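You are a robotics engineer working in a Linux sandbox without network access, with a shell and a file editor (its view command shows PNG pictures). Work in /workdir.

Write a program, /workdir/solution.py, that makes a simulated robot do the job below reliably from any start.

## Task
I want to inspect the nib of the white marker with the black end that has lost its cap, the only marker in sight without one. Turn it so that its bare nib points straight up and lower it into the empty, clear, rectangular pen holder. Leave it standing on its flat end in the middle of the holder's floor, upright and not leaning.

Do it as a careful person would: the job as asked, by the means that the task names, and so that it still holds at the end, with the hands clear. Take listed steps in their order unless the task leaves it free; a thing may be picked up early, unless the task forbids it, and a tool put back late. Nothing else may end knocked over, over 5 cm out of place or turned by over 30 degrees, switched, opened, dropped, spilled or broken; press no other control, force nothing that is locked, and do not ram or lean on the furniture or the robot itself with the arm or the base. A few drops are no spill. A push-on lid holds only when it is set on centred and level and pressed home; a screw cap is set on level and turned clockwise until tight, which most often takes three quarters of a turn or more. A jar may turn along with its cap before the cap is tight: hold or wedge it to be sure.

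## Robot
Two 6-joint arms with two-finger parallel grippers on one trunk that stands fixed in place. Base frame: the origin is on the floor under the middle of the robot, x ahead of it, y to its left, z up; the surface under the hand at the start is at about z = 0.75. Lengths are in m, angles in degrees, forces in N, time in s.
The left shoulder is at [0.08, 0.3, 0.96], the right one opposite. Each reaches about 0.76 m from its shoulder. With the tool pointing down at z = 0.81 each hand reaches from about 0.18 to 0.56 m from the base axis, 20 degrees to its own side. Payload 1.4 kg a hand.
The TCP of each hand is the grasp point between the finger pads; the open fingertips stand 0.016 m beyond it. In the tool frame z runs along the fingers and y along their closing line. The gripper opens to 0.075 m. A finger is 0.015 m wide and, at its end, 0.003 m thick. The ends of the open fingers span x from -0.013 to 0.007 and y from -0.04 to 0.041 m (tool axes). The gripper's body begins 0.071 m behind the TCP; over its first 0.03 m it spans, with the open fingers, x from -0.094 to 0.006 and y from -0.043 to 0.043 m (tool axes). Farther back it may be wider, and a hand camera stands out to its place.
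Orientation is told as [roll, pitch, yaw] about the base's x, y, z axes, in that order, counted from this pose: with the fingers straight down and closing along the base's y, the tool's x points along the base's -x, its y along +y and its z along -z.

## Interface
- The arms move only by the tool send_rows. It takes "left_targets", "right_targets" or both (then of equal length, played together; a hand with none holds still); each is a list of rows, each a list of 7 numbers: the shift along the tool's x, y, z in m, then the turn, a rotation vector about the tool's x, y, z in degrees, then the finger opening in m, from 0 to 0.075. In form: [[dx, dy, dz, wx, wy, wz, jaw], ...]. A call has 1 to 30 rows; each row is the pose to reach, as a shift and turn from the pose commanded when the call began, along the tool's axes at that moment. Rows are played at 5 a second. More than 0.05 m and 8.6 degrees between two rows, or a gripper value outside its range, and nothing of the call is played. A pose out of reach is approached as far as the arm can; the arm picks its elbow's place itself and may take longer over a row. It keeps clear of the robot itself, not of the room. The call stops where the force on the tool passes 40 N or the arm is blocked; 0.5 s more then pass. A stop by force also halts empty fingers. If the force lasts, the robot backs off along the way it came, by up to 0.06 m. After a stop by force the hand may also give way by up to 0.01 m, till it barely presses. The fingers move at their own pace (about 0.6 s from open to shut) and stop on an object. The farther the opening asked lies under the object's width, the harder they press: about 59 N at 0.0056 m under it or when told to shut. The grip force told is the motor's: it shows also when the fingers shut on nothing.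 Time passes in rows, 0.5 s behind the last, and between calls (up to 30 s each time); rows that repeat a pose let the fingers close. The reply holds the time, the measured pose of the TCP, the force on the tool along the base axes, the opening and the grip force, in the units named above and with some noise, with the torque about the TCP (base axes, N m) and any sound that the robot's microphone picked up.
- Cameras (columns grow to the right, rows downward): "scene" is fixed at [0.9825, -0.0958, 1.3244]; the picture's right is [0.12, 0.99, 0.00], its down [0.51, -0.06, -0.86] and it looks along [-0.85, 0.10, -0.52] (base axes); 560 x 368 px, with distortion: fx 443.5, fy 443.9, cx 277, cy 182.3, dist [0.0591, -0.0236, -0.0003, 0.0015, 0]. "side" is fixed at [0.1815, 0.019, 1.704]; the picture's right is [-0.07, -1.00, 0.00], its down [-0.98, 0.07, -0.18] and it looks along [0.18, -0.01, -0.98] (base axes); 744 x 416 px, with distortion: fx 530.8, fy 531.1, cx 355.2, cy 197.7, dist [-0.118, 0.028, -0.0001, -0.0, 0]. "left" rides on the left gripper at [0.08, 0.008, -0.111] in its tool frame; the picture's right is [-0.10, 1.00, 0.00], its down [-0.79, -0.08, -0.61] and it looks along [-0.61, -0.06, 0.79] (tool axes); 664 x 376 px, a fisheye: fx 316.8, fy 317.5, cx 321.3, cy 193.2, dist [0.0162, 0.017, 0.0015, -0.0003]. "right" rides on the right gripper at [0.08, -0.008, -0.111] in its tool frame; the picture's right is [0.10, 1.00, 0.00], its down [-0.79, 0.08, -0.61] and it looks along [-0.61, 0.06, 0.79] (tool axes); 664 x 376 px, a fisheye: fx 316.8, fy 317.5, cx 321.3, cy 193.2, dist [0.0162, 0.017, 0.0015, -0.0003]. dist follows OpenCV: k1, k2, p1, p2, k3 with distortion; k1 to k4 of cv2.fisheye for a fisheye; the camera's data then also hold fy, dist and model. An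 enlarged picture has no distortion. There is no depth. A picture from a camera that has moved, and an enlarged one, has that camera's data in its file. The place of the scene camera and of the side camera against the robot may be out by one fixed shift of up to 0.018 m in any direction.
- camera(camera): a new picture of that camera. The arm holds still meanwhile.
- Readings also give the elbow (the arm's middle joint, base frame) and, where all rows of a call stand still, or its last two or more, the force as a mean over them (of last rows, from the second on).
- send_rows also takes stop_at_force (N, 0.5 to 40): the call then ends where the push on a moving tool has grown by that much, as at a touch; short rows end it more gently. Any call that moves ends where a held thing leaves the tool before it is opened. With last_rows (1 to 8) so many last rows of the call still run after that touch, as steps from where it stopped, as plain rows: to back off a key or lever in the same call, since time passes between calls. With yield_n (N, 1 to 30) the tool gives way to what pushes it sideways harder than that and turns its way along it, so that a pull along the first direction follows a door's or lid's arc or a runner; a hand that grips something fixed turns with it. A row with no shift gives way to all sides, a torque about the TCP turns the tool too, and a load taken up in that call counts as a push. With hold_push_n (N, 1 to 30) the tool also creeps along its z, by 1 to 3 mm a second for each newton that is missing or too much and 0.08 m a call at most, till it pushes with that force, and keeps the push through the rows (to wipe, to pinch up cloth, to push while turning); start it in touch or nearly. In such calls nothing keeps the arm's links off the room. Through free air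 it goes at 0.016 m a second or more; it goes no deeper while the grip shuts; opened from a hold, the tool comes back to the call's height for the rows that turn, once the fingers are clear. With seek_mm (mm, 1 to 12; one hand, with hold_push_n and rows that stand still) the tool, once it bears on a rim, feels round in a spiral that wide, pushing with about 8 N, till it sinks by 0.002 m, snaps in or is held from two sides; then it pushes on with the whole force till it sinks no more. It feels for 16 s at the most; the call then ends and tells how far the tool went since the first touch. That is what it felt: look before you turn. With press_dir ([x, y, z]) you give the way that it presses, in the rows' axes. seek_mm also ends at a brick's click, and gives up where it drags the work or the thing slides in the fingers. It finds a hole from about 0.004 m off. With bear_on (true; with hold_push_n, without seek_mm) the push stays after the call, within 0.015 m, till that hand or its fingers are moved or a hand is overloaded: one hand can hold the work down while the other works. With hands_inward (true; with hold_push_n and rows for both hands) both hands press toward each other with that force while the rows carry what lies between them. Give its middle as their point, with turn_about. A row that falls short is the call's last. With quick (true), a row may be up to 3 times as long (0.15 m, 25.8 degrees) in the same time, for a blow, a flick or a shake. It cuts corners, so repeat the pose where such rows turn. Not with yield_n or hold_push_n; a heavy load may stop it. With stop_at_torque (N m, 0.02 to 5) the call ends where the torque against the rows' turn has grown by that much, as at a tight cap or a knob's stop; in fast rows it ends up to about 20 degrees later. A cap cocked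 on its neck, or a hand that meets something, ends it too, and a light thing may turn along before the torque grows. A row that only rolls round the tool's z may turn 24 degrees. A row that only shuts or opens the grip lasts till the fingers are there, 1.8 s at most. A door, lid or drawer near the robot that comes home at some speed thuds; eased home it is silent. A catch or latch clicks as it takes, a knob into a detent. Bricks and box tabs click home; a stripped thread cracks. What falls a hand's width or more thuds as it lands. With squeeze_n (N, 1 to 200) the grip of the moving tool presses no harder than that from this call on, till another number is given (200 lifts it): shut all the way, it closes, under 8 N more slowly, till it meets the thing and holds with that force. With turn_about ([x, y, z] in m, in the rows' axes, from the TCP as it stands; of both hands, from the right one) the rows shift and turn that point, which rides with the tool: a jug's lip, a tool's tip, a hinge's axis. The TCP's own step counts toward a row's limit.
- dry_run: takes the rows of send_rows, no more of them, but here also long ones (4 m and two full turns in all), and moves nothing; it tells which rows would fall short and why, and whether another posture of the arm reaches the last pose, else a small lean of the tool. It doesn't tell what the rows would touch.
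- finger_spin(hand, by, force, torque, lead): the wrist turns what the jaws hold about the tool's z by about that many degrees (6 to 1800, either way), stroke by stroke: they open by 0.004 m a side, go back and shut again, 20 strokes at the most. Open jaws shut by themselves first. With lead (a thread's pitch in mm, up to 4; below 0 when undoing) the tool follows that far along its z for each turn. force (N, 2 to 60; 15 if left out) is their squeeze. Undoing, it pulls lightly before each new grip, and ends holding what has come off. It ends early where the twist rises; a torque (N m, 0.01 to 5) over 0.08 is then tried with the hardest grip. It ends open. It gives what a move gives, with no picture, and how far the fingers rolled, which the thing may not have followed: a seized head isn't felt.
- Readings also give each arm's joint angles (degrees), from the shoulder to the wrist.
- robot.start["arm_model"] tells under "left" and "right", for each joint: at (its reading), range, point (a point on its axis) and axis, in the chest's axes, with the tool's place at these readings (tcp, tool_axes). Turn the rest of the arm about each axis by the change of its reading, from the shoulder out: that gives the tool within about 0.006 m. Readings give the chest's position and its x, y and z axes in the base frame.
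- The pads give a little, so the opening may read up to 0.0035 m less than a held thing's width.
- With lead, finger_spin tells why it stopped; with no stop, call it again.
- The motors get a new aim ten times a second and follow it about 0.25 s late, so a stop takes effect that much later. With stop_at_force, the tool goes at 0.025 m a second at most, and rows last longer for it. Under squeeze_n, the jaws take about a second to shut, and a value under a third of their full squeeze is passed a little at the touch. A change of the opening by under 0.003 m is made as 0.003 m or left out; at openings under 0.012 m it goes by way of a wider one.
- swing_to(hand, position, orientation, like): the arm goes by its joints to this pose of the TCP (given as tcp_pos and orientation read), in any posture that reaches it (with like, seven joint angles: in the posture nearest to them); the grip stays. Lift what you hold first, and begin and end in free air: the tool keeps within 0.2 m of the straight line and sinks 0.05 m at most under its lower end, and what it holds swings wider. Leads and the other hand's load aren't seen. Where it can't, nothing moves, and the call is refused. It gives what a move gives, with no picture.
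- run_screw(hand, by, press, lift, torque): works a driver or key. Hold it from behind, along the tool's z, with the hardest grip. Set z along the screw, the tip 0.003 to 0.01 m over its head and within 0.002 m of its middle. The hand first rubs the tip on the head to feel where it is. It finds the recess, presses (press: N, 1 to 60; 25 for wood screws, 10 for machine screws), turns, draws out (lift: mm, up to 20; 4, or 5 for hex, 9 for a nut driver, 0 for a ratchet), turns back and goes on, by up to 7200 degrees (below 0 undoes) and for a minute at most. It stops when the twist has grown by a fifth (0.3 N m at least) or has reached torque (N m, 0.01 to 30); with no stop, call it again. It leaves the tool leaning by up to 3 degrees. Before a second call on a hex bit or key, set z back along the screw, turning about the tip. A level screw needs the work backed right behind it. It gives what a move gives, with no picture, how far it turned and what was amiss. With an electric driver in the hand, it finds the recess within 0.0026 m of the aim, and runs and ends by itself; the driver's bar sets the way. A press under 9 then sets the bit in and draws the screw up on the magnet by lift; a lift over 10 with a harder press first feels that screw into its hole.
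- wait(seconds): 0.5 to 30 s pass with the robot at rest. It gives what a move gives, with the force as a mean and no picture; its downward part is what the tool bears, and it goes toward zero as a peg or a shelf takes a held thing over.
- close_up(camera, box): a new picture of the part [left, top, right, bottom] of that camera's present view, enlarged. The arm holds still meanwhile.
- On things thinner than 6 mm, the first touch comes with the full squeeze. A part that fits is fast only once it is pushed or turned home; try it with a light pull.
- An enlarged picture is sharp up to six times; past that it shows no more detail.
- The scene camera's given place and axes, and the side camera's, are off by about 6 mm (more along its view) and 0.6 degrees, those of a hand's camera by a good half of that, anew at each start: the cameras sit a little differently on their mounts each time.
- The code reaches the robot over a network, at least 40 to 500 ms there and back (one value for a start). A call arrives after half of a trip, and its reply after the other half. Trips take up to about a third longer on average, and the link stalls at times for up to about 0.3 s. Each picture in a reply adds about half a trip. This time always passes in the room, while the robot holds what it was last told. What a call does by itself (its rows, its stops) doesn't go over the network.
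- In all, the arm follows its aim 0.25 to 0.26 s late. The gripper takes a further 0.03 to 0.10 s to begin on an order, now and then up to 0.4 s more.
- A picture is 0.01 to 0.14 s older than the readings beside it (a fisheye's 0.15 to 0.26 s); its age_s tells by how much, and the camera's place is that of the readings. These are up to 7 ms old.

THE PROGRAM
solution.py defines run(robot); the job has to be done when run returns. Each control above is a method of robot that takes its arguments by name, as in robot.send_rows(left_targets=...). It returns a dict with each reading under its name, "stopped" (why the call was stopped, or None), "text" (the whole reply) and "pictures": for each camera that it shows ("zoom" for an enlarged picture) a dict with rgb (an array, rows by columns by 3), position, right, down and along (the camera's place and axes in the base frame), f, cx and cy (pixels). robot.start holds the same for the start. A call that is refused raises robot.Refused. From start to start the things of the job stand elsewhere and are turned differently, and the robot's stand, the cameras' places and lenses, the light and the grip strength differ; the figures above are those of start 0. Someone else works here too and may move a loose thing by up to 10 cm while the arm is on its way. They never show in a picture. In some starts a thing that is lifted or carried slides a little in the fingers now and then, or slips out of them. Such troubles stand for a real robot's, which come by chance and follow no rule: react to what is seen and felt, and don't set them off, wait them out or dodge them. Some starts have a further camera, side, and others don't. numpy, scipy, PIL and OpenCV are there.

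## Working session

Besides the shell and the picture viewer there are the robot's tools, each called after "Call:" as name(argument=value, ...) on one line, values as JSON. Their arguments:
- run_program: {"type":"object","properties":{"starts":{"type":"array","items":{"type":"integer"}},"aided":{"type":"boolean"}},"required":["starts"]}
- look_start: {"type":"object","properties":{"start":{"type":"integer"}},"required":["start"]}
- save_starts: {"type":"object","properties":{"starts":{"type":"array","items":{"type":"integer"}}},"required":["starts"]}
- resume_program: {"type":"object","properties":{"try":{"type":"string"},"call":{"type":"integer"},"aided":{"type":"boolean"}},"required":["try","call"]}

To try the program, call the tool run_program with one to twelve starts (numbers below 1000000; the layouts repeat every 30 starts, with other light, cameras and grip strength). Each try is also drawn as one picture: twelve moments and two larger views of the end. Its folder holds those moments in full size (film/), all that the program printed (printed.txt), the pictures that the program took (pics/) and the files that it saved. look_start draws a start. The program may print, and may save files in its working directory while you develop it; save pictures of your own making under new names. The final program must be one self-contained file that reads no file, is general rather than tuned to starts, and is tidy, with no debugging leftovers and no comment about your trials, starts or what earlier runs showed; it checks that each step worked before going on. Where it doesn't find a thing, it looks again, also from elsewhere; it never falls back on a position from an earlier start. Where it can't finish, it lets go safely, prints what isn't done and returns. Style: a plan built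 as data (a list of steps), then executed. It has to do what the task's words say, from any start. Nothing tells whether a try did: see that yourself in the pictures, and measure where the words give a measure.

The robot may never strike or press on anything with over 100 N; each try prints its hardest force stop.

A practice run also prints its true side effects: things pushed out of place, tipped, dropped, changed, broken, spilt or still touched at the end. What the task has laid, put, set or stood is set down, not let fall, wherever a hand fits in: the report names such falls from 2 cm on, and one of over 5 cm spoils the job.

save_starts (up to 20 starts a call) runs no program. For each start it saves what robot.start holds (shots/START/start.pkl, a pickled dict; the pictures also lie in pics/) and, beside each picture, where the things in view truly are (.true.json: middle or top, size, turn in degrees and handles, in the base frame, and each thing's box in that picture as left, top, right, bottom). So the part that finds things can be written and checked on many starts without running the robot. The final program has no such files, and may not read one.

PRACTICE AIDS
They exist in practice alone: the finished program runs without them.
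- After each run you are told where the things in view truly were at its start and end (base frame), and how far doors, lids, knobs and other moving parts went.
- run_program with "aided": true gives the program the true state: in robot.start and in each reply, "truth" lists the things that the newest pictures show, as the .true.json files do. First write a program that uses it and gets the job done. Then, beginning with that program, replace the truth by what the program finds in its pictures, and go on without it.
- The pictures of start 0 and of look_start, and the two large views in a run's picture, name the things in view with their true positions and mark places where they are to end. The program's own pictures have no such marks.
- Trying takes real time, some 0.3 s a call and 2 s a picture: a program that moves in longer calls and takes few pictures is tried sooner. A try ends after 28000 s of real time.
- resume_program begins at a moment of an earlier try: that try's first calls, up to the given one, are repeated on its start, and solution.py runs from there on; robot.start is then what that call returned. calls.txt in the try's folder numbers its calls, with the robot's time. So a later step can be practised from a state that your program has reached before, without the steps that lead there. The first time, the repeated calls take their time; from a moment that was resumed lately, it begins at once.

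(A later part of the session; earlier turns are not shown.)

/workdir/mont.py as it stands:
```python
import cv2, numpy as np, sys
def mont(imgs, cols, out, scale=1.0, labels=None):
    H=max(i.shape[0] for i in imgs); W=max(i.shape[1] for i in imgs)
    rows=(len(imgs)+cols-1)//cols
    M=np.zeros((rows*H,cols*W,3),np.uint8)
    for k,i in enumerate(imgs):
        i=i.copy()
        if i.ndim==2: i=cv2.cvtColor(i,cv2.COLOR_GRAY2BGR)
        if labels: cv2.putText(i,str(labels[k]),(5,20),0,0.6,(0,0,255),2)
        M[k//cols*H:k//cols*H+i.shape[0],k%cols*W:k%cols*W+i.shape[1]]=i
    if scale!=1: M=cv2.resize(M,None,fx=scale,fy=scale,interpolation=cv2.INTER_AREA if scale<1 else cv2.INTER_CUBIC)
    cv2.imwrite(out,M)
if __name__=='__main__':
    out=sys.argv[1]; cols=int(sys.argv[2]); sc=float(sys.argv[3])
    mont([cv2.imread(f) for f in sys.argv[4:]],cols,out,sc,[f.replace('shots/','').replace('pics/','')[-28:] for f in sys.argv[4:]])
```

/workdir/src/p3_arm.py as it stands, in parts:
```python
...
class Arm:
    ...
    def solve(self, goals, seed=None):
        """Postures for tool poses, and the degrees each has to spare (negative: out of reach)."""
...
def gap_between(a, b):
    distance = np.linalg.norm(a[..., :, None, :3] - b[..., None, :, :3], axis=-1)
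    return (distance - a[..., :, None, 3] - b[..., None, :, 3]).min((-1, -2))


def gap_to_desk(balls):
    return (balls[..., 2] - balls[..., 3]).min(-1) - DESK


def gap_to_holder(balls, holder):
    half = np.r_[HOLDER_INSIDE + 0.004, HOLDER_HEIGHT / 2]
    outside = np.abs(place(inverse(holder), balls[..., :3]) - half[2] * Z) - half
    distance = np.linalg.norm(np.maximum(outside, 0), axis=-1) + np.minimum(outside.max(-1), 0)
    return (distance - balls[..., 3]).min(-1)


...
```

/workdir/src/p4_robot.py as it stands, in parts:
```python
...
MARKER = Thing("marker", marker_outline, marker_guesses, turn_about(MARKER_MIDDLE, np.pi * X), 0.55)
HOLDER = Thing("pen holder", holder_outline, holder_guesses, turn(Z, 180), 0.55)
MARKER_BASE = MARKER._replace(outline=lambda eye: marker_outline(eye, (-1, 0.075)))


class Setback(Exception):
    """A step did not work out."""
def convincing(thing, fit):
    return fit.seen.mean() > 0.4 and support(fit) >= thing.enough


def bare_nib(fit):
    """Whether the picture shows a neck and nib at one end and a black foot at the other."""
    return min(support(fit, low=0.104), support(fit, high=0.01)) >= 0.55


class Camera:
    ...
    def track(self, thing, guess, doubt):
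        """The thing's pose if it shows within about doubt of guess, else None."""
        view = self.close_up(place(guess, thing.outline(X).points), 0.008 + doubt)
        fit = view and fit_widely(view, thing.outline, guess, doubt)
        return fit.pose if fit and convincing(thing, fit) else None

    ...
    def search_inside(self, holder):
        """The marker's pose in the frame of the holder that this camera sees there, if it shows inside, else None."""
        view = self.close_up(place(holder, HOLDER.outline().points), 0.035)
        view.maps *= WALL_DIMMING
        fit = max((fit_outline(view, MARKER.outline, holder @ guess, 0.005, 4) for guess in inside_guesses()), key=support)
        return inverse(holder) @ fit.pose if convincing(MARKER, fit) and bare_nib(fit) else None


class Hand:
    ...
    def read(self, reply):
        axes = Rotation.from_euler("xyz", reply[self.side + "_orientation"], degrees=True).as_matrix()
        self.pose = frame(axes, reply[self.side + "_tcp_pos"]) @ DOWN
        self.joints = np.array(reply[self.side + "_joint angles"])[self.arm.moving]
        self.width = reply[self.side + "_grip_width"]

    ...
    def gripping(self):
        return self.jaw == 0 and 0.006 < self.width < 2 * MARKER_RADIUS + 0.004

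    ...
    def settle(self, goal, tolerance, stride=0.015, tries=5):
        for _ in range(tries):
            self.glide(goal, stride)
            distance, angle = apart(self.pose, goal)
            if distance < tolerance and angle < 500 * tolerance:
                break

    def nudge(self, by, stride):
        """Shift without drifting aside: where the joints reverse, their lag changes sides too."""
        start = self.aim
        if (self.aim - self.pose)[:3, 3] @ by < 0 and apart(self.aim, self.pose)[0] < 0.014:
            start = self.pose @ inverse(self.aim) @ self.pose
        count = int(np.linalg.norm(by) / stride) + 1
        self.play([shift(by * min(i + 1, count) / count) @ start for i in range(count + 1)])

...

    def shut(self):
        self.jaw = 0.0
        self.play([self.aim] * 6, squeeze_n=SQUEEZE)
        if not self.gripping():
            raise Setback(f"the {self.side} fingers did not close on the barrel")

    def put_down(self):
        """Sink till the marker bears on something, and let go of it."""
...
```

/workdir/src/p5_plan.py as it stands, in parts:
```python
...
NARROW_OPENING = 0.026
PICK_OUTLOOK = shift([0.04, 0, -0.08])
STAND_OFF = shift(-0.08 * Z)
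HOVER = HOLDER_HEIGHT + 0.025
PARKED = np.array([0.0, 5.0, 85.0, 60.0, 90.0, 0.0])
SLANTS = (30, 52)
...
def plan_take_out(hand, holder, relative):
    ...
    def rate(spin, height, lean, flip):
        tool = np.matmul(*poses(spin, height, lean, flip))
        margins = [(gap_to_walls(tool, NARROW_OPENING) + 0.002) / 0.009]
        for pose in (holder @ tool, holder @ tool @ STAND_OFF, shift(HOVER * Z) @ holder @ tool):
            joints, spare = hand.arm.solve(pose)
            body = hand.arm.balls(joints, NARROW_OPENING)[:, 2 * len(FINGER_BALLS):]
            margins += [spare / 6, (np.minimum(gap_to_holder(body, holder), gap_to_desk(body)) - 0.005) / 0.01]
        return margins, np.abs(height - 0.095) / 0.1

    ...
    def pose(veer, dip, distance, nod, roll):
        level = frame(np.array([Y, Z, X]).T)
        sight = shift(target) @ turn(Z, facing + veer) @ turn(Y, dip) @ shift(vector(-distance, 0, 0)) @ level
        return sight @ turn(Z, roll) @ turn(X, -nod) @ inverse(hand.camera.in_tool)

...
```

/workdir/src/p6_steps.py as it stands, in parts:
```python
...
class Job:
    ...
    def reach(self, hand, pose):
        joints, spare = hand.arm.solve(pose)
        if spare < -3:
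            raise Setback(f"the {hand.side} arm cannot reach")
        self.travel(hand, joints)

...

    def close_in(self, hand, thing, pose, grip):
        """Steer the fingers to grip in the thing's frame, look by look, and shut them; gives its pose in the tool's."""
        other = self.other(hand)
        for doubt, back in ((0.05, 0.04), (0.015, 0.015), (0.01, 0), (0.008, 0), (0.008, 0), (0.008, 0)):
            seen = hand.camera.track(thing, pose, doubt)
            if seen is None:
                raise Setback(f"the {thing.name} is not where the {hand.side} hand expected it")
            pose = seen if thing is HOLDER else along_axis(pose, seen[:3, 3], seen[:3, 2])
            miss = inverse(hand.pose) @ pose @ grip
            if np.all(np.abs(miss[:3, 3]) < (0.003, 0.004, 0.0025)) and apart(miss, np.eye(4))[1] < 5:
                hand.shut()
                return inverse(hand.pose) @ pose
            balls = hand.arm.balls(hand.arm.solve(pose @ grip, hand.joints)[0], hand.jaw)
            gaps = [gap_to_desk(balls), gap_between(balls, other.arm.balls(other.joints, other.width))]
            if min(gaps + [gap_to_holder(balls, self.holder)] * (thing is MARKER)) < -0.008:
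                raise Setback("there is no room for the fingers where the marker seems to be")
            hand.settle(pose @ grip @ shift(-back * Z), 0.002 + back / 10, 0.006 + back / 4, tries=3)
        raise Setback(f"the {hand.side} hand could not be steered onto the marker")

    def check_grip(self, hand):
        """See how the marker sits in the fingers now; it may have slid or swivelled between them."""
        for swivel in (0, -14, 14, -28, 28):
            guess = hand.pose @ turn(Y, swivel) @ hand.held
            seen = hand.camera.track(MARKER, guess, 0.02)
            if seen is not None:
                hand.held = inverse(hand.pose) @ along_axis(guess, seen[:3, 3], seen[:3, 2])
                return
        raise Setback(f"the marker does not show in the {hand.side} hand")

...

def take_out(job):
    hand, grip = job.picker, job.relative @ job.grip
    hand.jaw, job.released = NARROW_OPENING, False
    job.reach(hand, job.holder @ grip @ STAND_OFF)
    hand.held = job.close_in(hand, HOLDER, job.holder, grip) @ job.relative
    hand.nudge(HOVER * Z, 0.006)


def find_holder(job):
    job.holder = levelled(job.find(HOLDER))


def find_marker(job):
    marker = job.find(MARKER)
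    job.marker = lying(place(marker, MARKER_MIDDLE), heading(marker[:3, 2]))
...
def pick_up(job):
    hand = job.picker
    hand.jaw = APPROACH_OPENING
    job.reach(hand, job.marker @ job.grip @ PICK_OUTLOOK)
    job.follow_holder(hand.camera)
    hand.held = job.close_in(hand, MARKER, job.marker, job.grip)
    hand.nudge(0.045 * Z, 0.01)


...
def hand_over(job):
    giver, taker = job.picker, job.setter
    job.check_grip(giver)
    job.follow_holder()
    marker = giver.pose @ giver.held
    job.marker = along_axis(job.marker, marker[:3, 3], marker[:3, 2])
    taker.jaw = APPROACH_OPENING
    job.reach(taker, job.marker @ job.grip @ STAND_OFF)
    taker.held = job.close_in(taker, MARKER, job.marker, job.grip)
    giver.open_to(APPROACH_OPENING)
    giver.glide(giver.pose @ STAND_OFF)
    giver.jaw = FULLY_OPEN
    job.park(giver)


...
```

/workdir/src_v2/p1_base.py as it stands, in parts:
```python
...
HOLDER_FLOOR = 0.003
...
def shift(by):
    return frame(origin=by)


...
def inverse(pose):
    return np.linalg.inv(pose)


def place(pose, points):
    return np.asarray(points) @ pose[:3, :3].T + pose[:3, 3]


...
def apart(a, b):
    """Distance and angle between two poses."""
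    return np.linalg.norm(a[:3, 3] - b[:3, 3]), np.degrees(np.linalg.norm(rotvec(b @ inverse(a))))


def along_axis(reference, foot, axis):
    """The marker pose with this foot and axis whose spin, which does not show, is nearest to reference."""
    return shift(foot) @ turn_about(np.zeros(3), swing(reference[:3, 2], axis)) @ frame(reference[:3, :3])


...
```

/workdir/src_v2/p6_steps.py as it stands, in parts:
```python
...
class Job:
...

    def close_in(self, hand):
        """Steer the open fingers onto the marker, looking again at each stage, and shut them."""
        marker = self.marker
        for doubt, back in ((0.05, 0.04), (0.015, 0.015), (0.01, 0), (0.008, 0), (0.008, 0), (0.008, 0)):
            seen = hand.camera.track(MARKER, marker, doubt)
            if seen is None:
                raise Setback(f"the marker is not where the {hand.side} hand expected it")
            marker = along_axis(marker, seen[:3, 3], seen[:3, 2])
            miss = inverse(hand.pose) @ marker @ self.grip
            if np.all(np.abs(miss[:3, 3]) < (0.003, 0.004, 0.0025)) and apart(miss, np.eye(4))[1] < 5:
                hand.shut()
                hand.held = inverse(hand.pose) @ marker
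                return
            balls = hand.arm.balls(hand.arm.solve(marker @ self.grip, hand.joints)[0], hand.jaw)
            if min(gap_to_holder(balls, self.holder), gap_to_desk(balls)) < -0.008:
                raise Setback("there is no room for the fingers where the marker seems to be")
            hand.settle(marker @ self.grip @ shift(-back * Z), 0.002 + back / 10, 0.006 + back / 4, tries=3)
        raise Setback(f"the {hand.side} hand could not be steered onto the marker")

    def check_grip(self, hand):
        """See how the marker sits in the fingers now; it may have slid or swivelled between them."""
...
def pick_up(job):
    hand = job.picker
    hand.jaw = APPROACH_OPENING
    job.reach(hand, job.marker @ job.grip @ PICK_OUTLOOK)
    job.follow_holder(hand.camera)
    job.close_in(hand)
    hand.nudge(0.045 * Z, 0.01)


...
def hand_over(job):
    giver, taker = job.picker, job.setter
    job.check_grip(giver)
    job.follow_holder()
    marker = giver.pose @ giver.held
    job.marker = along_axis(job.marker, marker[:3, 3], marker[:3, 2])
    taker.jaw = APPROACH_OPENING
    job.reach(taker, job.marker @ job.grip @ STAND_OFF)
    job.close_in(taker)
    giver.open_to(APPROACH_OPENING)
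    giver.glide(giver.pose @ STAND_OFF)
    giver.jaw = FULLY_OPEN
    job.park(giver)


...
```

```bash
cd /workdir && for r in 13 14; do echo "=== $r"; awk '/== take_out/{p=1} /== find_holder/{if(p&&n++>=0)p=0} p' runs/021_start$r/dev.txt | grep -v "want pos" | cut -c1-190 | head -75; done
```

```text
=== 13
[137 c60] == take_out
    c61 left rows 17 pos [436.7 -82.2 904.3] w 26.0 F [-0.8  1.5  1.4] q [ 35.5  33.1  95.8   2.3  49.1 -30.1]
      fit c62 left H sup 0.84 seen 0.81 moved [2.6 3.4 7.2] [-0.4 -3.3 -1.9] t 5.2
    c63 left rows 4 pos [ 433.1 -113.8  880.7] w 26.0 F [-3.4  2.9  1.3] q [ 38.6  39.   92.2  -0.9  49.7 -30.7]
[150 c63]   settle left calls 1 miss [-3.5  1.6 -4.1] 1.4 lead [ 0.9 -4.  -2.6]
      fit c64 left H sup 0.67 seen 0.80 moved [-0.8 -1.1  1. ] [-0.  -0.1  0.3] t 0.2
    c65 left rows 4 pos [ 438.1 -139.8  873.6] w 26.0 F [-3.2  3.5  0.6] q [ 41.1  42.9  87.6  -2.3  53.1 -29.3]
[152 c65]   settle left calls 1 miss [ 0.8 -1.7  0.1] 0.5 lead [ 0.2 -2.3 -2.7]
      fit c66 left H sup 0.61 seen 0.78 moved [ 0.1 -1.   0.1] [ 0.5  0.4 -0.1] t 0.2
    c67 left rows 4 pos [ 439.4 -152.1  867.8] w 26.0 F [-4.7  3.1 -0.7] q [ 42.1  45.5  84.4  -1.8  53.7 -28.7]
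[154 c67]   settle left calls 1 miss [0.6 0.5 1.6] 0.6 lead [-0.5 -2.8 -4.3]
      fit c68 left H sup 0.59 seen 0.78 moved [-1.   4.7  1.3] [-2.5 -0.5  1.4] t 0.2
    c69 left rows 3 pos [ 436.  -148.   855.4] w 26.0 F [ 2.5 -2.5 -1.4] q [ 41.9  45.4  88.8  -7.8  53.8 -26.1]
    c70 left rows 4 pos [ 437.  -147.3  867.3] w 26.0 F [ 1.7 -4.  -1.5] q [ 41.7  43.8  89.9  -9.   53.8 -25.8]
[157 c70]   settle left calls 2 miss [-0.3 -1.6 -0.1] 0.3 lead [1.1 1.  8. ]
      fit c71 left H sup 0.55 seen 0.78 moved [ 3.2 -1.7  0.2] [ 1.7  0.2 -0.9] t 0.2
PRINT Could not take it out: the pen holder is not where the left hand expected it.
[160 c72] == make_room
    c73 left rows 7 pos [ 436.8 -146.3  903.5] w 26.0 F [-0.1 -0.1 -2.6] q [ 41.7  40.   87.4  -2.4  53.7 -25.8]
    c74 left rows 20 pos [ 430.3  297.  1048.4] w 74.6 F [ 1.5 -0.4 -0.3] q [ 0.4  5.4 85.3 59.9 89.9  0. ]
[166 c74] == look_into_holder
      fit c75 scene H sup 0.79 seen 1.00 moved [ 0.   0.  13.7] [-0.3  0.4  0. ] t 3.9
    c76 left rows 17 pos [402.1 -76.3 906.8] w 74.6 F [ 0.1 -0.1  2.2] q [ 42.3  26.1 100.2   7.6  72.9  -1.4]
      fit c77 left H sup 0.89 seen 0.98 moved [-0.3  4.1  8.1] [ 0.1 -2.5 -2.1] t 0.3
      fit c78 scene H sup 0.79 seen 1.00 moved [ 0.1  0.1 13.7] [-0.3  0.4  0. ] t 4.6
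[175 c79]   inside left [-4.4  7.7  4.1] mid [-3.9  6.3 68. ] tilt 1 TRUE mid [-5.   8.7 67. ] tilt 0 hyaw -173.0 (c79)
      fit c80 left H sup 0.90 seen 0.96 moved [-0.3  0.4 -0.1] [ 0.  0. -0.] t 0.2
      fit c80 left M sup 0.94 seen 1.00 moved [ 0.7 -1.2 -0.6] [0.6 0.3 0. ] t 0.2 nib 1.00 foot 0.85
[175 c80]     left mid [-4.5  7.6 67.4] axis [ 0.2 -0.7] sd [1.5 3.6 1.9 1.4 3.5]
      fit c81 scene H sup 0.79 seen 1.00 moved [0.2 0.3 0.2] [ 0.1 -0.  -0. ] t 0.2
      fit c81 scene M sup 0.85 seen 1.00 moved [-0.5 -3.7 -2.6] [1.6 0.4 0. ] t 0.1 nib 0.97 foot 0.70
[175 c81]     scene mid [-3.  10.  65.4] axis [0.3 0.3] sd [3.9 4.4 5.7 2.3 2.6]
[175 c81] sight foot [-4.6  8.1  3.4] (pred [-4.4  7.7  4.1]) mid [-4.7  8.1 67.4] axis [-0.  -0.1] (pred [ 0.5 -1.3]) TRUE mid [-5.   8.7 67. ] tilt 0 hyaw -173.0 (c81)
      fit c82 left H sup 0.90 seen 0.95 moved [-0.3  0.4 -0. ] [-0.  0. -0.] t 0.2
      fit c82 left M sup 0.95 seen 1.00 moved [ 0.1 -0.3 -0.3] [-0.2 -0.1 -0. ] t 0.1 nib 1.00 foot 0.86
[175 c82]     left mid [-4.7  8.3 67.2] axis [ 0.  -0.2] sd [1.5 3.5 1.9 1.4 3.5]
      fit c83 scene H sup 0.81 seen 1.00 moved [0.2 0.4 0.3] [ 0.1 -0.   0. ] t 0.2
      fit c83 scene M sup 0.85 seen 1.00 moved [-0.5 -0.7 -0.5] [ 0.3 -0.2 -0. ] t 0.1 nib 0.98 foot 0.73
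[175 c83]     scene mid [-4.1  8.7 66.9] axis [0.2 0.2] sd [2.8 3.1 3.8 2.3 2.6]
[175 c83] sight foot [-4.6  8.2  3.4] (pred [-4.6  8.1  3.4]) mid [-4.7  8.1 67.4] axis [-0.  -0.1] (pred [-0.  -0.1]) TRUE mid [-5.   8.7 67. ] tilt 0 hyaw -173.0 (c83)
    c84 left rows 17 pos [ 431.1  297.5 1046.8] w 74.6 F [ 0.  -1.  -2.4] q [ 0.2  5.6 85.5 59.6 89.7  0. ]
[195 c84] == choose_grip_inside
[195 c84] == take_out
    c85 left rows 17 pos [444.8 -84.8 910. ] w 25.7 F [0.1 0.5 1.9] q [ 35.2  36.5  86.   14.4  47.6 -36.3]
      fit c86 left H sup 0.80 seen 0.81 moved [3.  3.5 6.7] [-0.5 -3.2 -1.8] t 5.8
    c87 left rows 4 pos [ 435.3 -115.7  884.9] w 25.7 F [-3.9  3.4  0.6] q [ 38.5  41.   85.2   9.2  48.  -37.2]
[208 c87]   settle left calls 1 miss [-4.4 -0.  -3.1] 1.1 lead [-0.8 -0.9 -4.2]
      fit c88 left H sup 0.77 seen 0.79 moved [-0.9 -1.7  1.3] [-0.  -0.  -0.1] t 0.3
    c89 left rows 4 pos [ 438.6 -137.2  877.6] w 25.7 F [-2.7  3.5  0.7] q [ 40.5  44.4  81.4   7.9  50.1 -35.8]
[210 c89]   settle left calls 1 miss [-0.4  1.3  1.7] 0.6 lead [-0.3 -2.2 -5.9]
      fit c90 left H sup 0.66 seen 0.78 moved [-0.2 -0.5  0.3] [-0.   0.  -0.1] t 0.2
    c91 left rows 4 pos [ 439.3 -151.   866.3] w 25.7 F [-3.7  3.1  0.8] q [ 41.6  47.6  78.2   7.5  51.1 -34.5]
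    c92 left rows 2 pos [ 439.2 -152.5  867.5] w 25.7 F [-1.6  2.1  0.1] q [ 41.8  47.6  78.    7.5  51.2 -34.3]
[213 c92]   settle left calls 2 miss [ 0.3 -0.8 -0.7] 0.1 lead [-1.1 -2.  -3.3]
      fit c93 left H sup 0.59 seen 0.81 moved [-0.1 -1.3  0.2] [ 0.5  0.2 -0.5] t 0.2
    c94 left rows 6 pos [ 440.1 -153.4  869. ] w 16.1 F [-1.7  1.9  0.7] q [ 41.8  47.7  77.6   7.7  51.3 -34. ]
    c95 left rows 23 pos [ 441.9 -151.4  989. ] w 16.1 F [ 1.6 -1.  -1.2] q [ 41.5  43.6  56.3  34.3  51.2 -34.2]
[221 c95] == put_marker_aside
    c96 left rows 26 pos [427.   18.5 798.4] w 16.1 F [ 1.3 -1.   1. ] q [  52.8   45.9   95.4   30.8  120.8 -102.7]
    c97 left rows 3 pos [426.5  19.1 790.3] w 16.1 F [-0.2  1.7  2.3] q [  52.8   47.    95.4   30.   120.8 -102.6]
    c98 left rows 3 pos [426.6  18.5 783.7] w 16.1 F [0.3 1.1 1.6] q [  52.8   48.    95.4   29.   120.8 -102.6]
    c99 left rows 3 pos [426.6  18.3 778.3] w 16.1 F [-1.3  1.5  2.1] q [  52.8   48.8   95.4   28.2  120.8 -102.6]
    c100 left rows 3 pos [427.1  18.3 774.7] w 16.1 F [-1.8  2.4  2.2] q [  52.9   49.5   95.3   27.6  121.  -102.6]
    c101 left rows 3 pos [427.6  18.  772.4] w 16.1 F [-1.7  3.8  3.3] q [  53.    50.    95.3   26.9  121.7 -102.4]
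    c102 left rows 3 pos [429.1  19.  772.3] w 16.1 F [-4.5  4.8  5.5] q [  53.    50.5   95.1   26.7  122.7 -102.4]
    c103 left rows 2 pos [431.3  15.3 772.4] w 30.2 F [-2.2  1.6  5. ] q [  53.2   50.8   94.6   26.1  122.9 -102.4]
    c104 left rows 9 pos [425.5  21.7 810.2] w 29.9 F [-0.4  0.5 -1.4] q [  53.1   45.1   94.2   34.6  122.2 -102.4]
[239 c104] == make_room
    c105 left rows 26 pos [ 430.7  299.4 1047.2] w 74.9 F [ 0.7 -0.3 -2.8] q [ 0.3  5.7 85.3 59.9 90.5 -0.3]
=== 14
[107 c60] == take_out
    c61 right rows 18 pos [ 482.9 -189.4  881. ] w 26.0 F [-2.   1.6  0.9] q [ -5.6  37.   99.1  35.3  13.6 -83.2]
      fit c62 right H sup 0.66 seen 0.70 moved [ 7.7 -8.1 -0.9] [ 4.8 -4.4 -0.8] t 8.9
    c63 right rows 4 pos [ 492.1 -165.4  862.2] w 26.0 F [ 0.9 -1.4  1.8] q [ -3.1  37.8 114.7 -16.8   9.9 -52.1]
[121 c63]   settle right calls 1 miss [ 3.5 -2.4  0.8] 1.4 lead [-5.   2.8 -1.3]
      fit c64 right H sup 0.45 seen 0.74 moved [-1.2  1.  12.7] [ 1.1 -0.6  1.5] t 0.4
PRINT Could not take it out: the pen holder is not where the right hand expected it.
[123 c65] == make_room
    c66 right rows 7 pos [ 495.4 -168.1  893.5] w 26.0 F [-0.7  0.4 -3.4] q [ -3.2  32.5 113.5 -10.2  11.3 -52.4]
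    c67 right rows 17 pos [ 431.7 -300.2 1045.3] w 74.5 F [ 1.5  0.6 -1.4] q [ 0.   5.5 86.  59.  90.1 -0.2]
[129 c67] == look_into_holder
      fit c68 scene H sup 0.90 seen 1.00 moved [ 0.  -0.  16.3] [0.3 0.3 0. ] t 0.2
    c69 right rows 11 pos [ 480.  -153.7  907.6] w 74.5 F [ 0.5 -0.3  1.8] q [  8.2  21.8 103.2  23.2  51.5 -32.3]
      fit c70 right H sup 0.85 seen 0.98 moved [ 7.2 -7.9  0. ] [-1.9 -2.7  1.7] t 10.2
      fit c71 scene H sup 0.90 seen 1.00 moved [ 0.2  0.  16.5] [ 0.3  0.3 -0. ] t 0.2
[133 c72]   inside right None TRUE mid [-16.7  15.3  65. ] tilt 22 hyaw 84.0 (c72)
[133 c73]   inside scene [ 8.8 10.8 10. ] mid [-14.9  12.8  69.4] tilt 22 TRUE mid [-16.7  15.3  65. ] tilt 22 hyaw 84.0 (c73)
      fit c74 right H sup 0.86 seen 0.95 moved [ 0.  -0.2  0.2] [-0. -0. -0.] t 0.2
      fit c74 right M sup 0.73 seen 1.00 moved [ 3.8 -0.7 11.8] [ 3.4 -8.7 -5.2] t 0.6 nib 0.70 foot 0.59
[133 c74]     right mid [-15.7   8.8  88.3] axis [-24.1  11.5] sd [4.  1.7 2.2 3.3 1.4]
      fit c75 scene H sup 0.90 seen 1.00 moved [0.3 0.2 0.4] [ 0.1  0.  -0. ] t 0.2
      fit c75 scene M sup 0.89 seen 1.00 moved [0.4 0.2 0.6] [-0.3  0.2  0.1] t 0.1 nib 1.00 foot 0.70
[133 c75]     scene mid [-14.6  12.4  74.5] axis [-21.    1.7] sd [2.8 3.6 6.  2.3 2.7]
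[133 c75] sight foot [ 8.9 10.4 10.7] (pred [ 8.8 10.8 10. ]) mid [-14.6  12.4  70.2] axis [-21.1   1.8] (pred [-21.2   1.8]) TRUE mid [-16.7  15.3  65. ] tilt 22 hyaw 84.0 (c75)
      fit c76 right H sup 0.86 seen 0.94 moved [ 0.1 -0.1  0.2] [-0. -0.  0.] t 0.3
      fit c76 right M sup 0.54 seen 1.00 moved [ 5.6  1.  -4.5] [-0.7 -6.8 -2.6] t 0.2 nib 0.55 foot 0.13
[133 c76]     right None
      fit c77 scene H sup 0.91 seen 1.00 moved [0.4 0.4 0.7] [ 0.   0.  -0.1] t 0.2
      fit c77 scene M sup 0.88 seen 1.00 moved [0.1 0.  0. ] [-0.1  0.1  0.1] t 0.1 nib 1.00 foot 0.71
[133 c77]     scene mid [-14.6  12.3  74.7] axis [-21.    1.6] sd [2.1 2.6 4.2 2.2 2.7]
[133 c77] sight foot [ 8.8 10.5 10.7] (pred [ 8.9 10.4 10.7]) mid [-14.7  12.4  70.2] axis [-21.    1.7] (pred [-21.1   1.8]) TRUE mid [-16.7  15.3  65. ] tilt 22 hyaw 84.0 (c77)
    c78 right rows 11 pos [ 431.1 -298.3 1045.4] w 74.5 F [ 2.   0.8 -0.3] q [ 0.3  5.5 86.  59.2 90.  -0.6]
[162 c78] == choose_grip_inside
[162 c78] == take_out
    c79 right rows 15 pos [ 476.1 -183.5  892.4] w 25.6 F [-0.1  0.1  1.4] q [ -3.8  26.1 115.2   3.9  20.5 -51.7]
      fit c80 right H sup 0.82 seen 0.67 moved [  9.4 -11.3  -3.5] [-3.  -3.   0.2] t 6.4
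    c81 right rows 4 pos [ 487.4 -154.6  880.1] w 25.6 F [ 0.9 -0.8  2.5] q [  0.9  28.2 117.3  -9.5  24.3 -45.8]
[174 c81]   settle right calls 1 miss [-1.5 -0.4  2. ] 1.1 lead [-1.9  0.4 -4.2]
      fit c82 right H sup 0.76 seen 0.69 moved [-1.3  3.5  2.1] [ 0.7 -0.2  0.5] t 0.3
    c83 right rows 4 pos [ 491.  -129.1  866.9] w 25.6 F [-4.5 -0.6  0.9] q [  4.7  31.2 116.5 -14.6  27.  -41. ]
    c84 right rows 2 pos [ 495.8 -128.8  871.3] w 25.6 F [-2.9  0.8  0.2] q [  4.6  31.2 116.  -15.5  27.  -40.3]
[177 c84]   settle right calls 2 miss [ 1.2  0.1 -0.4] 0.2 lead [0.5 0.6 1. ]
      fit c85 right H sup 0.63 seen 0.71 moved [0.2 1.  1.6] [-0.3 -0.6 -0.3] t 0.2
    c86 right rows 4 pos [ 501.3 -113.5  872.8] w 25.6 F [-1.  -0.3  1.6] q [  6.8  32.  115.7 -19.8  28.7 -37.5]
    c87 right rows 2 pos [ 498.8 -113.2  870.5] w 25.6 F [-1.5 -1.5  1.4] q [  6.9  32.  115.8 -19.   28.8 -37.7]
    c88 right rows 2 pos [ 497.2 -113.9  867. ] w 25.6 F [ 0.8 -1.   1.2] q [  6.9  32.1 116.8 -20.6  29.  -37.3]
[181 c88]   settle right calls 3 miss [-0.7 -0.3 -1.7] 0.2 lead [-3.2  0.2 -3. ]
      fit c89 right H sup 0.57 seen 0.71 moved [-0.9  0.5  1. ] [0.4 0.2 0.2] t 0.2
    c90 right rows 6 pos [ 495.8 -114.1  865. ] w 7.9 F [-2.5 -0.6  2. ] q [  6.9  32.3 116.8 -20.   29.  -37.4]
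    c91 right rows 23 pos [ 497.9 -114.9  982.1] w 7.9 F [ 0.2 -0.2 -2.7] q [  6.8  19.2 104.    8.   29.  -38.7]
[189 c91] == put_marker_aside
    c92 right rows 24 pos [447.7  79.6 795.5] w 5.6 F [-0.1 -0.8  0.7] q [ 58.8  66.8  57.9  48.8 127.3 -99.3]
PRINT Could not lay the marker on the desk: the marker slipped out of the fingers.
[197 c93] == make_room
    c94 right rows 2 pos [448.2  79.9 795.9] w 29.5 F [1.3 0.9 0.4] q [ 58.9  66.8  58.   48.6 127.5 -99.4]
    c95 right rows 7 pos [449.9  76.7 822.3] w 29.5 F [-0.2  1.6 -2.3] q [ 58.5  64.4  56.4  53.4 127.3 -99.6]
    c96 right rows 27 pos [ 430.3 -299.2 1053.4] w 75.0 F [-4.8  0.  -3.8] q [ 0.5  4.7 85.3 59.6 90.9 -0.4]
[206 c96] == look_into_holder
      fit c97 scene H sup 0.97 seen 1.00 moved [-1.5 -1.  15.9] [ 0.3  0.2 -1.4] t 0.2
    c98 right rows 11 pos [ 477.7 -152.9  905. ] w 75.0 F [-0.9 -0.6  2.1] q [  8.2  21.7 104.   22.6  51.4 -32.3]
      fit c99 right H sup 0.89 seen 0.99 moved [ 7.5 -7.7 -0.1] [-2.  -2.7  1.8] t 0.2
      fit c100 scene H sup 0.97 seen 1.00 moved [ 0.1  0.  16. ] [ 0.3  0.2 -0. ] t 0.2
[210 c101]   inside right None TRUE mid [102.2  27.5   9. ] tilt 90 hyaw 82.0 (c101)
[210 c102]   inside scene None TRUE mid [102.2  27.5   9. ] tilt 90 hyaw 82.0 (c102)
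    c103 right rows 11 pos [ 431.4 -298.  1044.2] w 75.0 F [ 1.1  0.  -1.9] q [ 0.4  5.8 85.9 59.2 90.1 -0.4]
```

```bash
cd /workdir && python3 - <<'EOF'
p='src/p4_robot.py'; s=open(p).read()
s=s.replace("0.006 < self.width","0.003 < self.width")
s=s.replace('''(-1, 0.075)))
''','''(-1, 0.075)))
HOLDER_BEHIND_FINGERS = HOLDER._replace(enough=0.4)
''')
s=s.replace('''        return inverse(holder) @ fit.pose if convincing(MARKER, fit) and bare_nib(fit) else None
''','''        if not (convincing(MARKER, fit) and bare_nib(fit)):
            return None
        foot, ray = fit.pose[:3, 3], fit.pose[:3, 3] - view.eye
        above_floor = place(inverse(holder), foot)[2] - HOLDER_FLOOR - 0.001
        return inverse(holder) @ shift(-ray * above_floor / (ray @ holder[:3, 2])) @ fit.pose
''')
open(p,'w').write(s)
p='src/p6_steps.py'; s=open(p).read()
s=s.replace("pose = seen if thing is HOLDER else along_axis(pose, seen[:3, 3], seen[:3, 2])","pose = along_axis(pose, seen[:3, 3], seen[:3, 2]) if thing is MARKER else seen")
s=s.replace("job.close_in(hand, HOLDER, job.holder, grip)","job.close_in(hand, HOLDER_BEHIND_FINGERS, job.holder, grip)")
open(p,'w').write(s)
EOF
python3 mont.py view/m.png 3 0.6 runs/021_start14/o0{64,72,74}*.jpg runs/021_start14/o089*.jpg runs/021_start13/o071*.jpg runs/021_start13/o093*.jpg 2>&1 | tail -2; ls runs/021_start14/o07*
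```

```text
          ^^^^^^^
AttributeError: 'NoneType' object has no attribute 'shape'
runs/021_start14/o070_right.jpg
runs/021_start14/o071_scene.jpg
runs/021_start14/o074_right.jpg
runs/021_start14/o075_scene.jpg
runs/021_start14/o076_right.jpg
runs/021_start14/o077_scene.jpg
```

```bash
cd /workdir && python3 mont.py view/m.png 3 0.7 runs/021_start14/o064_right.jpg runs/021_start14/o074_right.jpg runs/021_start14/o075_scene.jpg runs/021_start14/o089*.jpg runs/021_start13/o071*.jpg runs/021_start13/o093*.jpg
```

```text
(no output)
```

View /workdir/view/m.png

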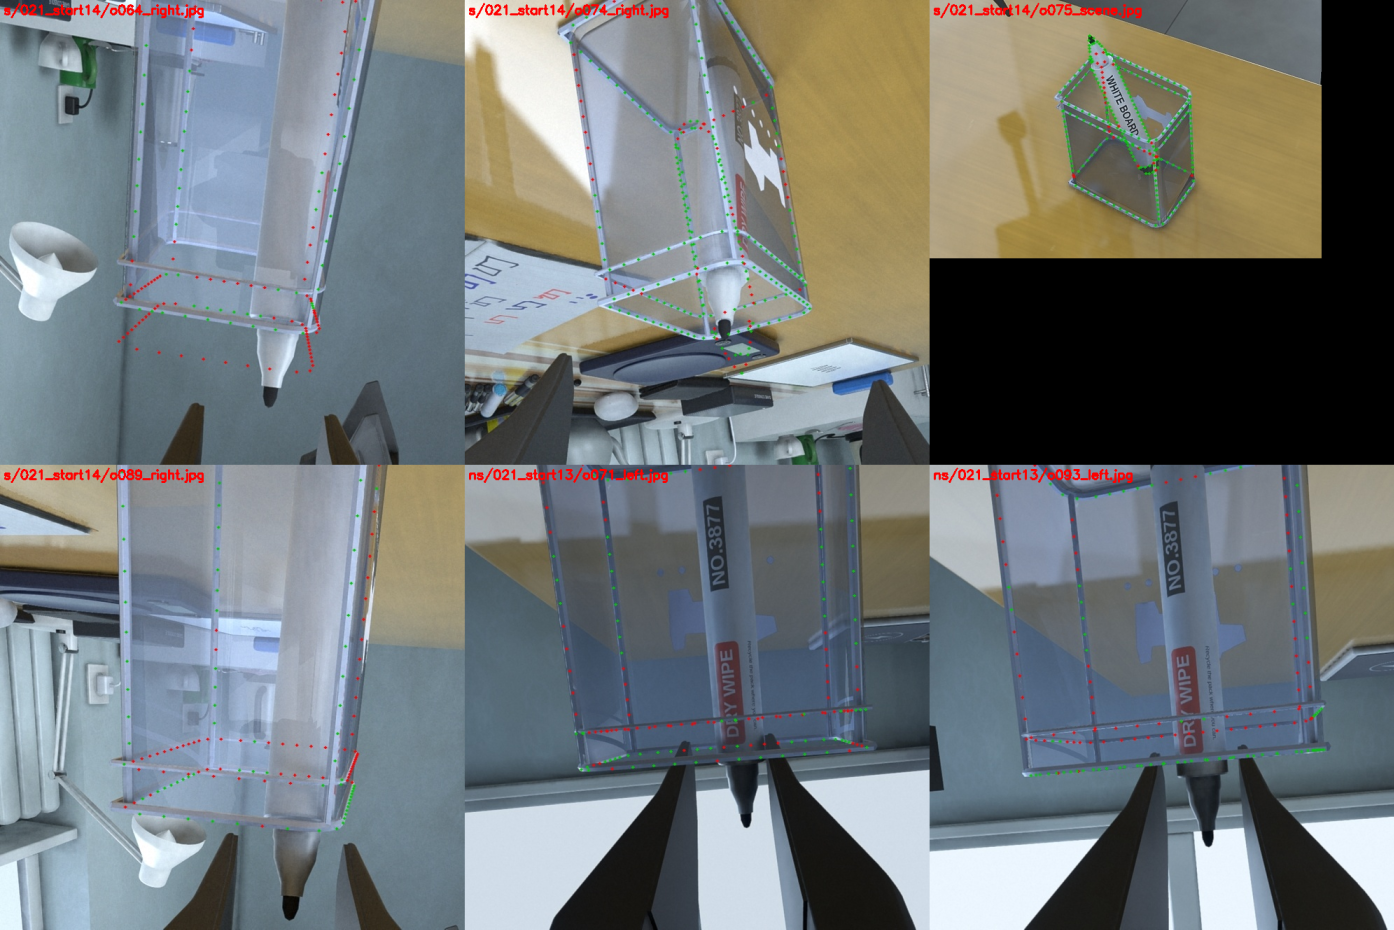

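```bash
cd /workdir && python3 - <<'EOF'
p='src/p4_robot.py'; s=open(p).read()
s=s.replace("HOLDER_BEHIND_FINGERS = HOLDER._replace(enough=0.4)\n","")
open(p,'w').write(s)
p='src/p5_plan.py'; s=open(p).read()
s=s.replace("holder @ tool @ STAND_OFF, shift(HOVER * Z)","RAISED @ holder @ tool @ STAND_OFF, shift(HOVER * Z)")
s=s.replace("STAND_OFF = shift(-0.08 * Z)\n","STAND_OFF = shift(-0.08 * Z)\nRAISED = shift(0.035 * Z)\n")
open(p,'w').write(s)
p='src/p6_steps.py'; s=open(p).read()
a=s.index('    def close_in'); b=s.index('    def check_grip')
s=s[:a]+'''    def close_in(self, hand):
        """Steer the open fingers onto the marker, looking again at each stage, and shut them."""
        marker, other = self.marker, self.other(hand)
        for doubt, back in ((0.05, 0.04), (0.015, 0.015), (0.01, 0), (0.008, 0), (0.008, 0), (0.008, 0)):
            seen = hand.camera.track(MARKER, marker, doubt)
            if seen is None:
                raise Setback(f"the marker is not where the {hand.side} hand expected it")
            marker = along_axis(marker, seen[:3, 3], seen[:3, 2])
            miss = inverse(hand.pose) @ marker @ self.grip
            if np.all(np.abs(miss[:3, 3]) < (0.003, 0.004, 0.0025)) and apart(miss, np.eye(4))[1] < 5:
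                hand.shut(marker)
                return
            balls = hand.arm.balls(hand.arm.solve(marker @ self.grip, hand.joints)[0], hand.jaw)
            to_other = gap_between(balls, other.arm.balls(other.joints, other.width))
            if min(gap_to_holder(balls, self.holder), gap_to_desk(balls), to_other + 0.01) < -0.008:
                raise Setback("there is no room for the fingers where the marker seems to be")
            hand.settle(marker @ self.grip @ shift(-back * Z), 0.002 + back / 10, 0.006 + back / 4, tries=3)
        raise Setback(f"the {hand.side} hand could not be steered onto the marker")

'''+s[b:]
s=s.replace("    hand.held = job.close_in(hand, MARKER, job.marker, job.grip)\n","    job.close_in(hand)\n")
s=s.replace("    taker.held = job.close_in(taker, MARKER, job.marker, job.grip)\n","    job.close_in(taker)\n")
a=s.index('def take_out'); b=s.index('def find_holder')
s=s[:a]+'''def take_out(job):
    hand, grip = job.picker, job.relative @ job.grip
    hand.jaw, job.released = NARROW_OPENING, False
    job.reach(hand, RAISED @ job.holder @ grip @ STAND_OFF)
    holder = hand.camera.track(HOLDER, job.holder, 0.05)
    if holder is None:
        raise Setback("the pen holder is not where it was")
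    for back in (0.035, 0.015, 0):
        hand.settle(holder @ grip @ shift(-back * Z), 0.0015 + back / 10, 0.005 + back / 4, tries=3)
    hand.shut(holder @ job.relative)
    hand.nudge(HOVER * Z, 0.006)


'''+s[b:]
open(p,'w').write(s)
p='src/p4_robot.py'; s=open(p).read()
s=s.replace('''    def shut(self):
''','''    def shut(self, marker):
''').replace('''did not close on the barrel")
''','''did not close on the barrel")
        self.held = inverse(self.pose) @ marker
''')
open(p,'w').write(s)
EOF
python3 build.py q "[('drop','lower',0.2)]"
```

```text
1443 lines
```

Call:
run_program(starts=[14,23,26,27], aided=true)

```text
start 14: the program ran to its end; ended at 281 s after 152 calls; force stops 0; side effects: none; picture: runs/022_start14/film.png
truly, at the start (base frame, m): black dry-wipe marker middle [0.507, 0.037, 0.758], turned -167.0 degrees; pen holder middle [0.519, -0.075, 0.801], turned 83.0 degrees; right desk drawer middle [0.579, -0.22, 0.652], slid to 0.0 (shut 0.0, open 0.32); scale tare key middle [0.723, 0.285, 0.766], slid to -0.0 (shut 0.0, open 0.002); left desk drawer middle [0.579, 0.5, 0.652], slid to 0.0 (shut 0.0, open 0.32); scale power key middle [0.738, 0.396, 0.766], slid to -0.0 (shut 0.0, open 0.002); charging pad middle [0.7, -0.535, 0.754], turned -90.0 degrees; desk scale middle [0.806, 0.33, 0.759], turned -98.0 degrees
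truly, at the end (base frame, m): black dry-wipe marker middle [0.52, -0.075, 0.817], turned -37.0 degrees; pen holder middle [0.519, -0.075, 0.801], turned 83.0 degrees; scale tare key middle [0.723, 0.285, 0.766], slid to -0.0 (shut 0.0, open 0.002); right desk drawer middle [0.579, -0.22, 0.652], slid to 0.0 (shut 0.0, open 0.32); scale power key middle [0.738, 0.396, 0.766], slid to -0.0 (shut 0.0, open 0.002)
truly, parts that move: right desk drawer slides from 0 (shut) to 320 (open) mm: 0 at the start, 0 to 0 on the way, 0 at the end; scale tare key slides from 0 (shut) to 2 (open) mm: -0 at the start, -0 to -0 on the way, -0 at the end; left desk drawer slides from 0 (shut) to 320 (open) mm: 0 at the start, 0 to 0 on the way, 0 at the end; scale power key slides from 0 (shut) to 2 (open) mm: -0 at the start, -0 to -0 on the way, -0 at the end; exercise book cover turns from 180 (shut) to 0 (open) degrees: 0 at the start, 0 to 0 on the way, 0 at the end
[0 c0] fault 0 ('drop', 'lower', 0.2)
[81 c49] FAULT drop at row 2 of 6
Could not lower it into the pen holder: the marker slipped out of the fingers.
[98 c58]   inside left [ 5.3 -1.5  4. ] mid [-3.4 -7.5 67.1] tilt 10 TRUE mid [ 2.4 -2.7 67. ] tilt 0 hyaw 83.0 (c58)
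The marker stands nib up in the middle of the pen holder.
[281 c152] end TRUE mid [ 0.1 -1.  67. ] tilt 0 hyaw 83.0 (c152)

start 23: the program ran to its end; ended at 291 s after 152 calls; force stops 0; side effects: none; picture: runs/022_start23/film.png
truly, at the start (base frame, m): black dry-wipe marker middle [0.457, 0.087, 0.758], turned -167.0 degrees; pen holder middle [0.487, -0.058, 0.801], turned -168.0 degrees; scale tare key middle [0.673, 0.335, 0.766], slid to -0.0 (shut 0.0, open 0.002); charging pad middle [0.65, -0.485, 0.754], turned -90.0 degrees; scale power key middle [0.688, 0.446, 0.766], slid to -0.0 (shut 0.0, open 0.002); desk scale middle [0.756, 0.38, 0.759], turned -98.0 degrees; exercise book's left page middle [0.739, 0.099, 0.754], its own corners [[0.627, 0.154, 0.753], [0.644, 0.017, 0.752], [0.852, 0.044, 0.752], [0.835, 0.18, 0.756]], 100% lying open; exercise book cover middle [0.74, 0.097, 0.752], turned to 0.0 degrees (shut 180.0, open 0.0); charging pad lead middle [0.751, -0.528, 0.752]
truly, at the end (base frame, m): black dry-wipe marker middle [0.487, -0.057, 0.817], turned 89.0 degrees; pen holder middle [0.487, -0.058, 0.801], turned -168.0 degrees; scale tare key middle [0.673, 0.335, 0.766], slid to -0.0 (shut 0.0, open 0.002); charging pad middle [0.65, -0.485, 0.754], turned -90.0 degrees; scale power key middle [0.688, 0.446, 0.766], slid to -0.0 (shut 0.0, open 0.002); desk scale middle [0.756, 0.38, 0.759], turned -98.0 degrees
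truly, parts that move: scale tare key slides from 0 (shut) to 2 (open) mm: -0 at the start, -0 to -0 on the way, -0 at the end; scale power key slides from 0 (shut) to 2 (open) mm: -0 at the start, -0 to -0 on the way, -0 at the end; exercise book cover turns from 180 (shut) to 0 (open) degrees: 0 at the start, 0 to 0 on the way, 0 at the end; controller back button slides from 0 (shut) to 2 (open) mm: -0 at the start, -0 to -0 on the way, -0 at the end; controller pairing button slides from 0 (shut) to 2 (open) mm: -0 at the start, -0 to -0 on the way, -0 at the end; thumb stick turns from 0 (shut) to 20 (open) degrees: 0 at the start, 0 to 0 on the way, 0 at the end
[0 c0] fault 1 ('drop', 'lower', 0.2)
[65 c44] FAULT drop at row 0 of 4
Could not lower it into the pen holder: the marker slipped out of the fingers.
[103 c53]   inside left [-17.3   6.    4. ] mid [-17.    4.4  68. ] tilt 1 TRUE mid [-16.8   7.7  67. ] tilt 0 hyaw -168.0 (c53)
The marker stands nib up in the middle of the pen holder.
[291 c152] end TRUE mid [-0.2 -1.  67. ] tilt 0 hyaw -168.0 (c152)

start 26: the program ran to its end; ended at 353 s after 174 calls; force stops 0; side effects: none; picture: runs/022_start26/film.png
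truly, at the start (base frame, m): black dry-wipe marker middle [0.457, 0.087, 0.758], turned -167.0 degrees; pen holder middle [0.461, -0.193, 0.801], turned 68.0 degrees; right desk drawer middle [0.529, -0.17, 0.652], slid to 0.0 (shut 0.0, open 0.32); scale tare key middle [0.673, 0.335, 0.766], slid to -0.0 (shut 0.0, open 0.002); charging pad middle [0.65, -0.485, 0.754], turned -90.0 degrees; scale power key middle [0.688, 0.446, 0.766], slid to -0.0 (shut 0.0, open 0.002); left desk drawer middle [0.529, 0.55, 0.652], slid to 0.0 (shut 0.0, open 0.32); desk scale middle [0.756, 0.38, 0.759], turned -98.0 degrees; exercise book's left page middle [0.739, 0.099, 0.754], its own corners [[0.627, 0.154, 0.753], [0.644, 0.017, 0.752], [0.852, 0.044, 0.752], [0.835, 0.18, 0.756]], 100% lying open; exercise book cover middle [0.74, 0.097, 0.752], turned to 0.0 degrees (shut 180.0, open 0.0); charging pad lead middle [0.751, -0.528, 0.752]
truly, at the end (base frame, m): black dry-wipe marker middle [0.463, -0.192, 0.817], turned 48.0 degrees; pen holder middle [0.461, -0.193, 0.801], turned 68.0 degrees; scale tare key middle [0.673, 0.335, 0.766], slid to -0.0 (shut 0.0, open 0.002); scale power key middle [0.688, 0.446, 0.766], slid to -0.0 (shut 0.0, open 0.002); charging pad middle [0.65, -0.485, 0.754], turned -90.0 degrees; right desk drawer middle [0.529, -0.17, 0.652], slid to 0.0 (shut 0.0, open 0.32); desk scale middle [0.756, 0.38, 0.759], turned -98.0 degrees
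truly, parts that move: right desk drawer slides from 0 (shut) to 320 (open) mm: 0 at the start, 0 to 0 on the way, 0 at the end; scale tare key slides from 0 (shut) to 2 (open) mm: -0 at the start, -0 to -0 on the way, -0 at the end; scale power key slides from 0 (shut) to 2 (open) mm: -0 at the start, -0 to -0 on the way, -0 at the end; left desk drawer slides from 0 (shut) to 320 (open) mm: 0 at the start, 0 to 0 on the way, 0 at the end; exercise book cover turns from 180 (shut) to 0 (open) degrees: 0 at the start, 0 to 0 on the way, 0 at the end; controller back button slides from 0 (shut) to 2 (open) mm: -0 at the start, -0 to -0 on the way, -0 at the end; controller pairing button slides from 0 (shut) to 2 (open) mm: -0 at the start, -0 to -0 on the way, -0 at the end
[0 c0] fault 2 ('drop', 'lower', 0.2)
[76 c46] FAULT drop at row 0 of 3
Could not lower it into the pen holder: the marker slipped out of the fingers.
[113 c56]   inside left [-3.3  8.6  4. ] mid [-6.7  5.4 67.8] tilt 4 TRUE mid [-5.2  7.6 67. ] tilt 0 hyaw 68.0 (c56)
Could not stand it on the holder's floor: the marker came down off the middle or leaning.
The marker stands nib up in the middle of the pen holder.
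[353 c174] end TRUE mid [ 1.7 -1.5 67. ] tilt 0 hyaw 68.0 (c174)

start 27: the program ran to its end; ended at 413 s after 231 calls; force stops 0; side effects: dry marker on the floor; picture: runs/022_start27/film.png
truly, at the start (base frame, m): black dry-wipe marker middle [0.457, 0.037, 0.758], turned -167.0 degrees; pen holder middle [0.475, -0.174, 0.801], turned -59.0 degrees; scale tare key middle [0.673, 0.285, 0.766], slid to -0.0 (shut 0.0, open 0.002); scale power key middle [0.688, 0.396, 0.766], slid to -0.0 (shut 0.0, open 0.002); charging pad middle [0.65, -0.535, 0.754], turned -90.0 degrees; desk scale middle [0.756, 0.33, 0.759], turned -98.0 degrees; exercise book's right page middle [0.757, -0.09, 0.754], its own corners [[0.644, -0.034, 0.752], [0.661, -0.171, 0.754], [0.87, -0.145, 0.753], [0.852, -0.008, 0.752]], 100% lying open; exercise book middle [0.757, -0.091, 0.752], turned -83.0 degrees; exercise book's left page middle [0.739, 0.049, 0.754], its own corners [[0.627, 0.104, 0.753], [0.644, -0.033, 0.752], [0.852, -0.006, 0.752], [0.835, 0.13, 0.756]], 100% lying open; exercise book cover middle [0.74, 0.047, 0.752], turned to 0.0 degrees (shut 180.0, open 0.0)
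truly, at the end (base frame, m): pen holder middle [0.477, -0.173, 0.801], turned -60.0 degrees; scale tare key middle [0.673, 0.285, 0.766], slid to -0.0 (shut 0.0, open 0.002); scale power key middle [0.688, 0.396, 0.766], slid to -0.0 (shut 0.0, open 0.002); desk scale middle [0.756, 0.33, 0.759], turned -98.0 degrees; charging pad middle [0.65, -0.535, 0.754], turned -90.0 degrees
truly, parts that move: scale tare key slides from 0 (shut) to 2 (open) mm: -0 at the start, -0 to -0 on the way, -0 at the end; scale power key slides from 0 (shut) to 2 (open) mm: -0 at the start, -0 to -0 on the way, -0 at the end; exercise book cover turns from 180 (shut) to 0 (open) degrees: 0 at the start, 0 to 0 on the way, 0 at the end
[0 c0] fault 3 ('drop', 'lower', 0.2)
[80 c46] FAULT drop at row 0 of 3
Could not lower it into the pen holder: the marker slipped out of the fingers.
[113 c55]   inside left None TRUE mid [-232.  -841.8 -741. ] tilt 90 hyaw -60.0 (c55)
[113 c56]   inside scene [-30.2  21.2   4. ] mid [-32.4  17.5  67.9] tilt 4 TRUE mid [-232.  -841.8 -741. ] tilt 90 hyaw -60.0 (c56)
Could not find the marker without a cap: the marker is nowhere to be seen.
[268 c146]   inside left None TRUE mid [-232.  -841.8 -741. ] tilt 90 hyaw -60.0 (c145)
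[268 c147]   inside scene [ 30.  -21.3   4. ] mid [ 32.2 -18.6  67.9] tilt 3 TRUE mid [-232.  -841.8 -741. ] tilt 90 hyaw -60.0 (c147)
Could not find the marker without a cap: the marker is nowhere to be seen.
Not done: the marker does not stand nib up in the middle of the pen holder.
[412 c231] end TRUE mid [-232.  -841.8 -741. ] tilt 90 hyaw -60.0 (c183)
```

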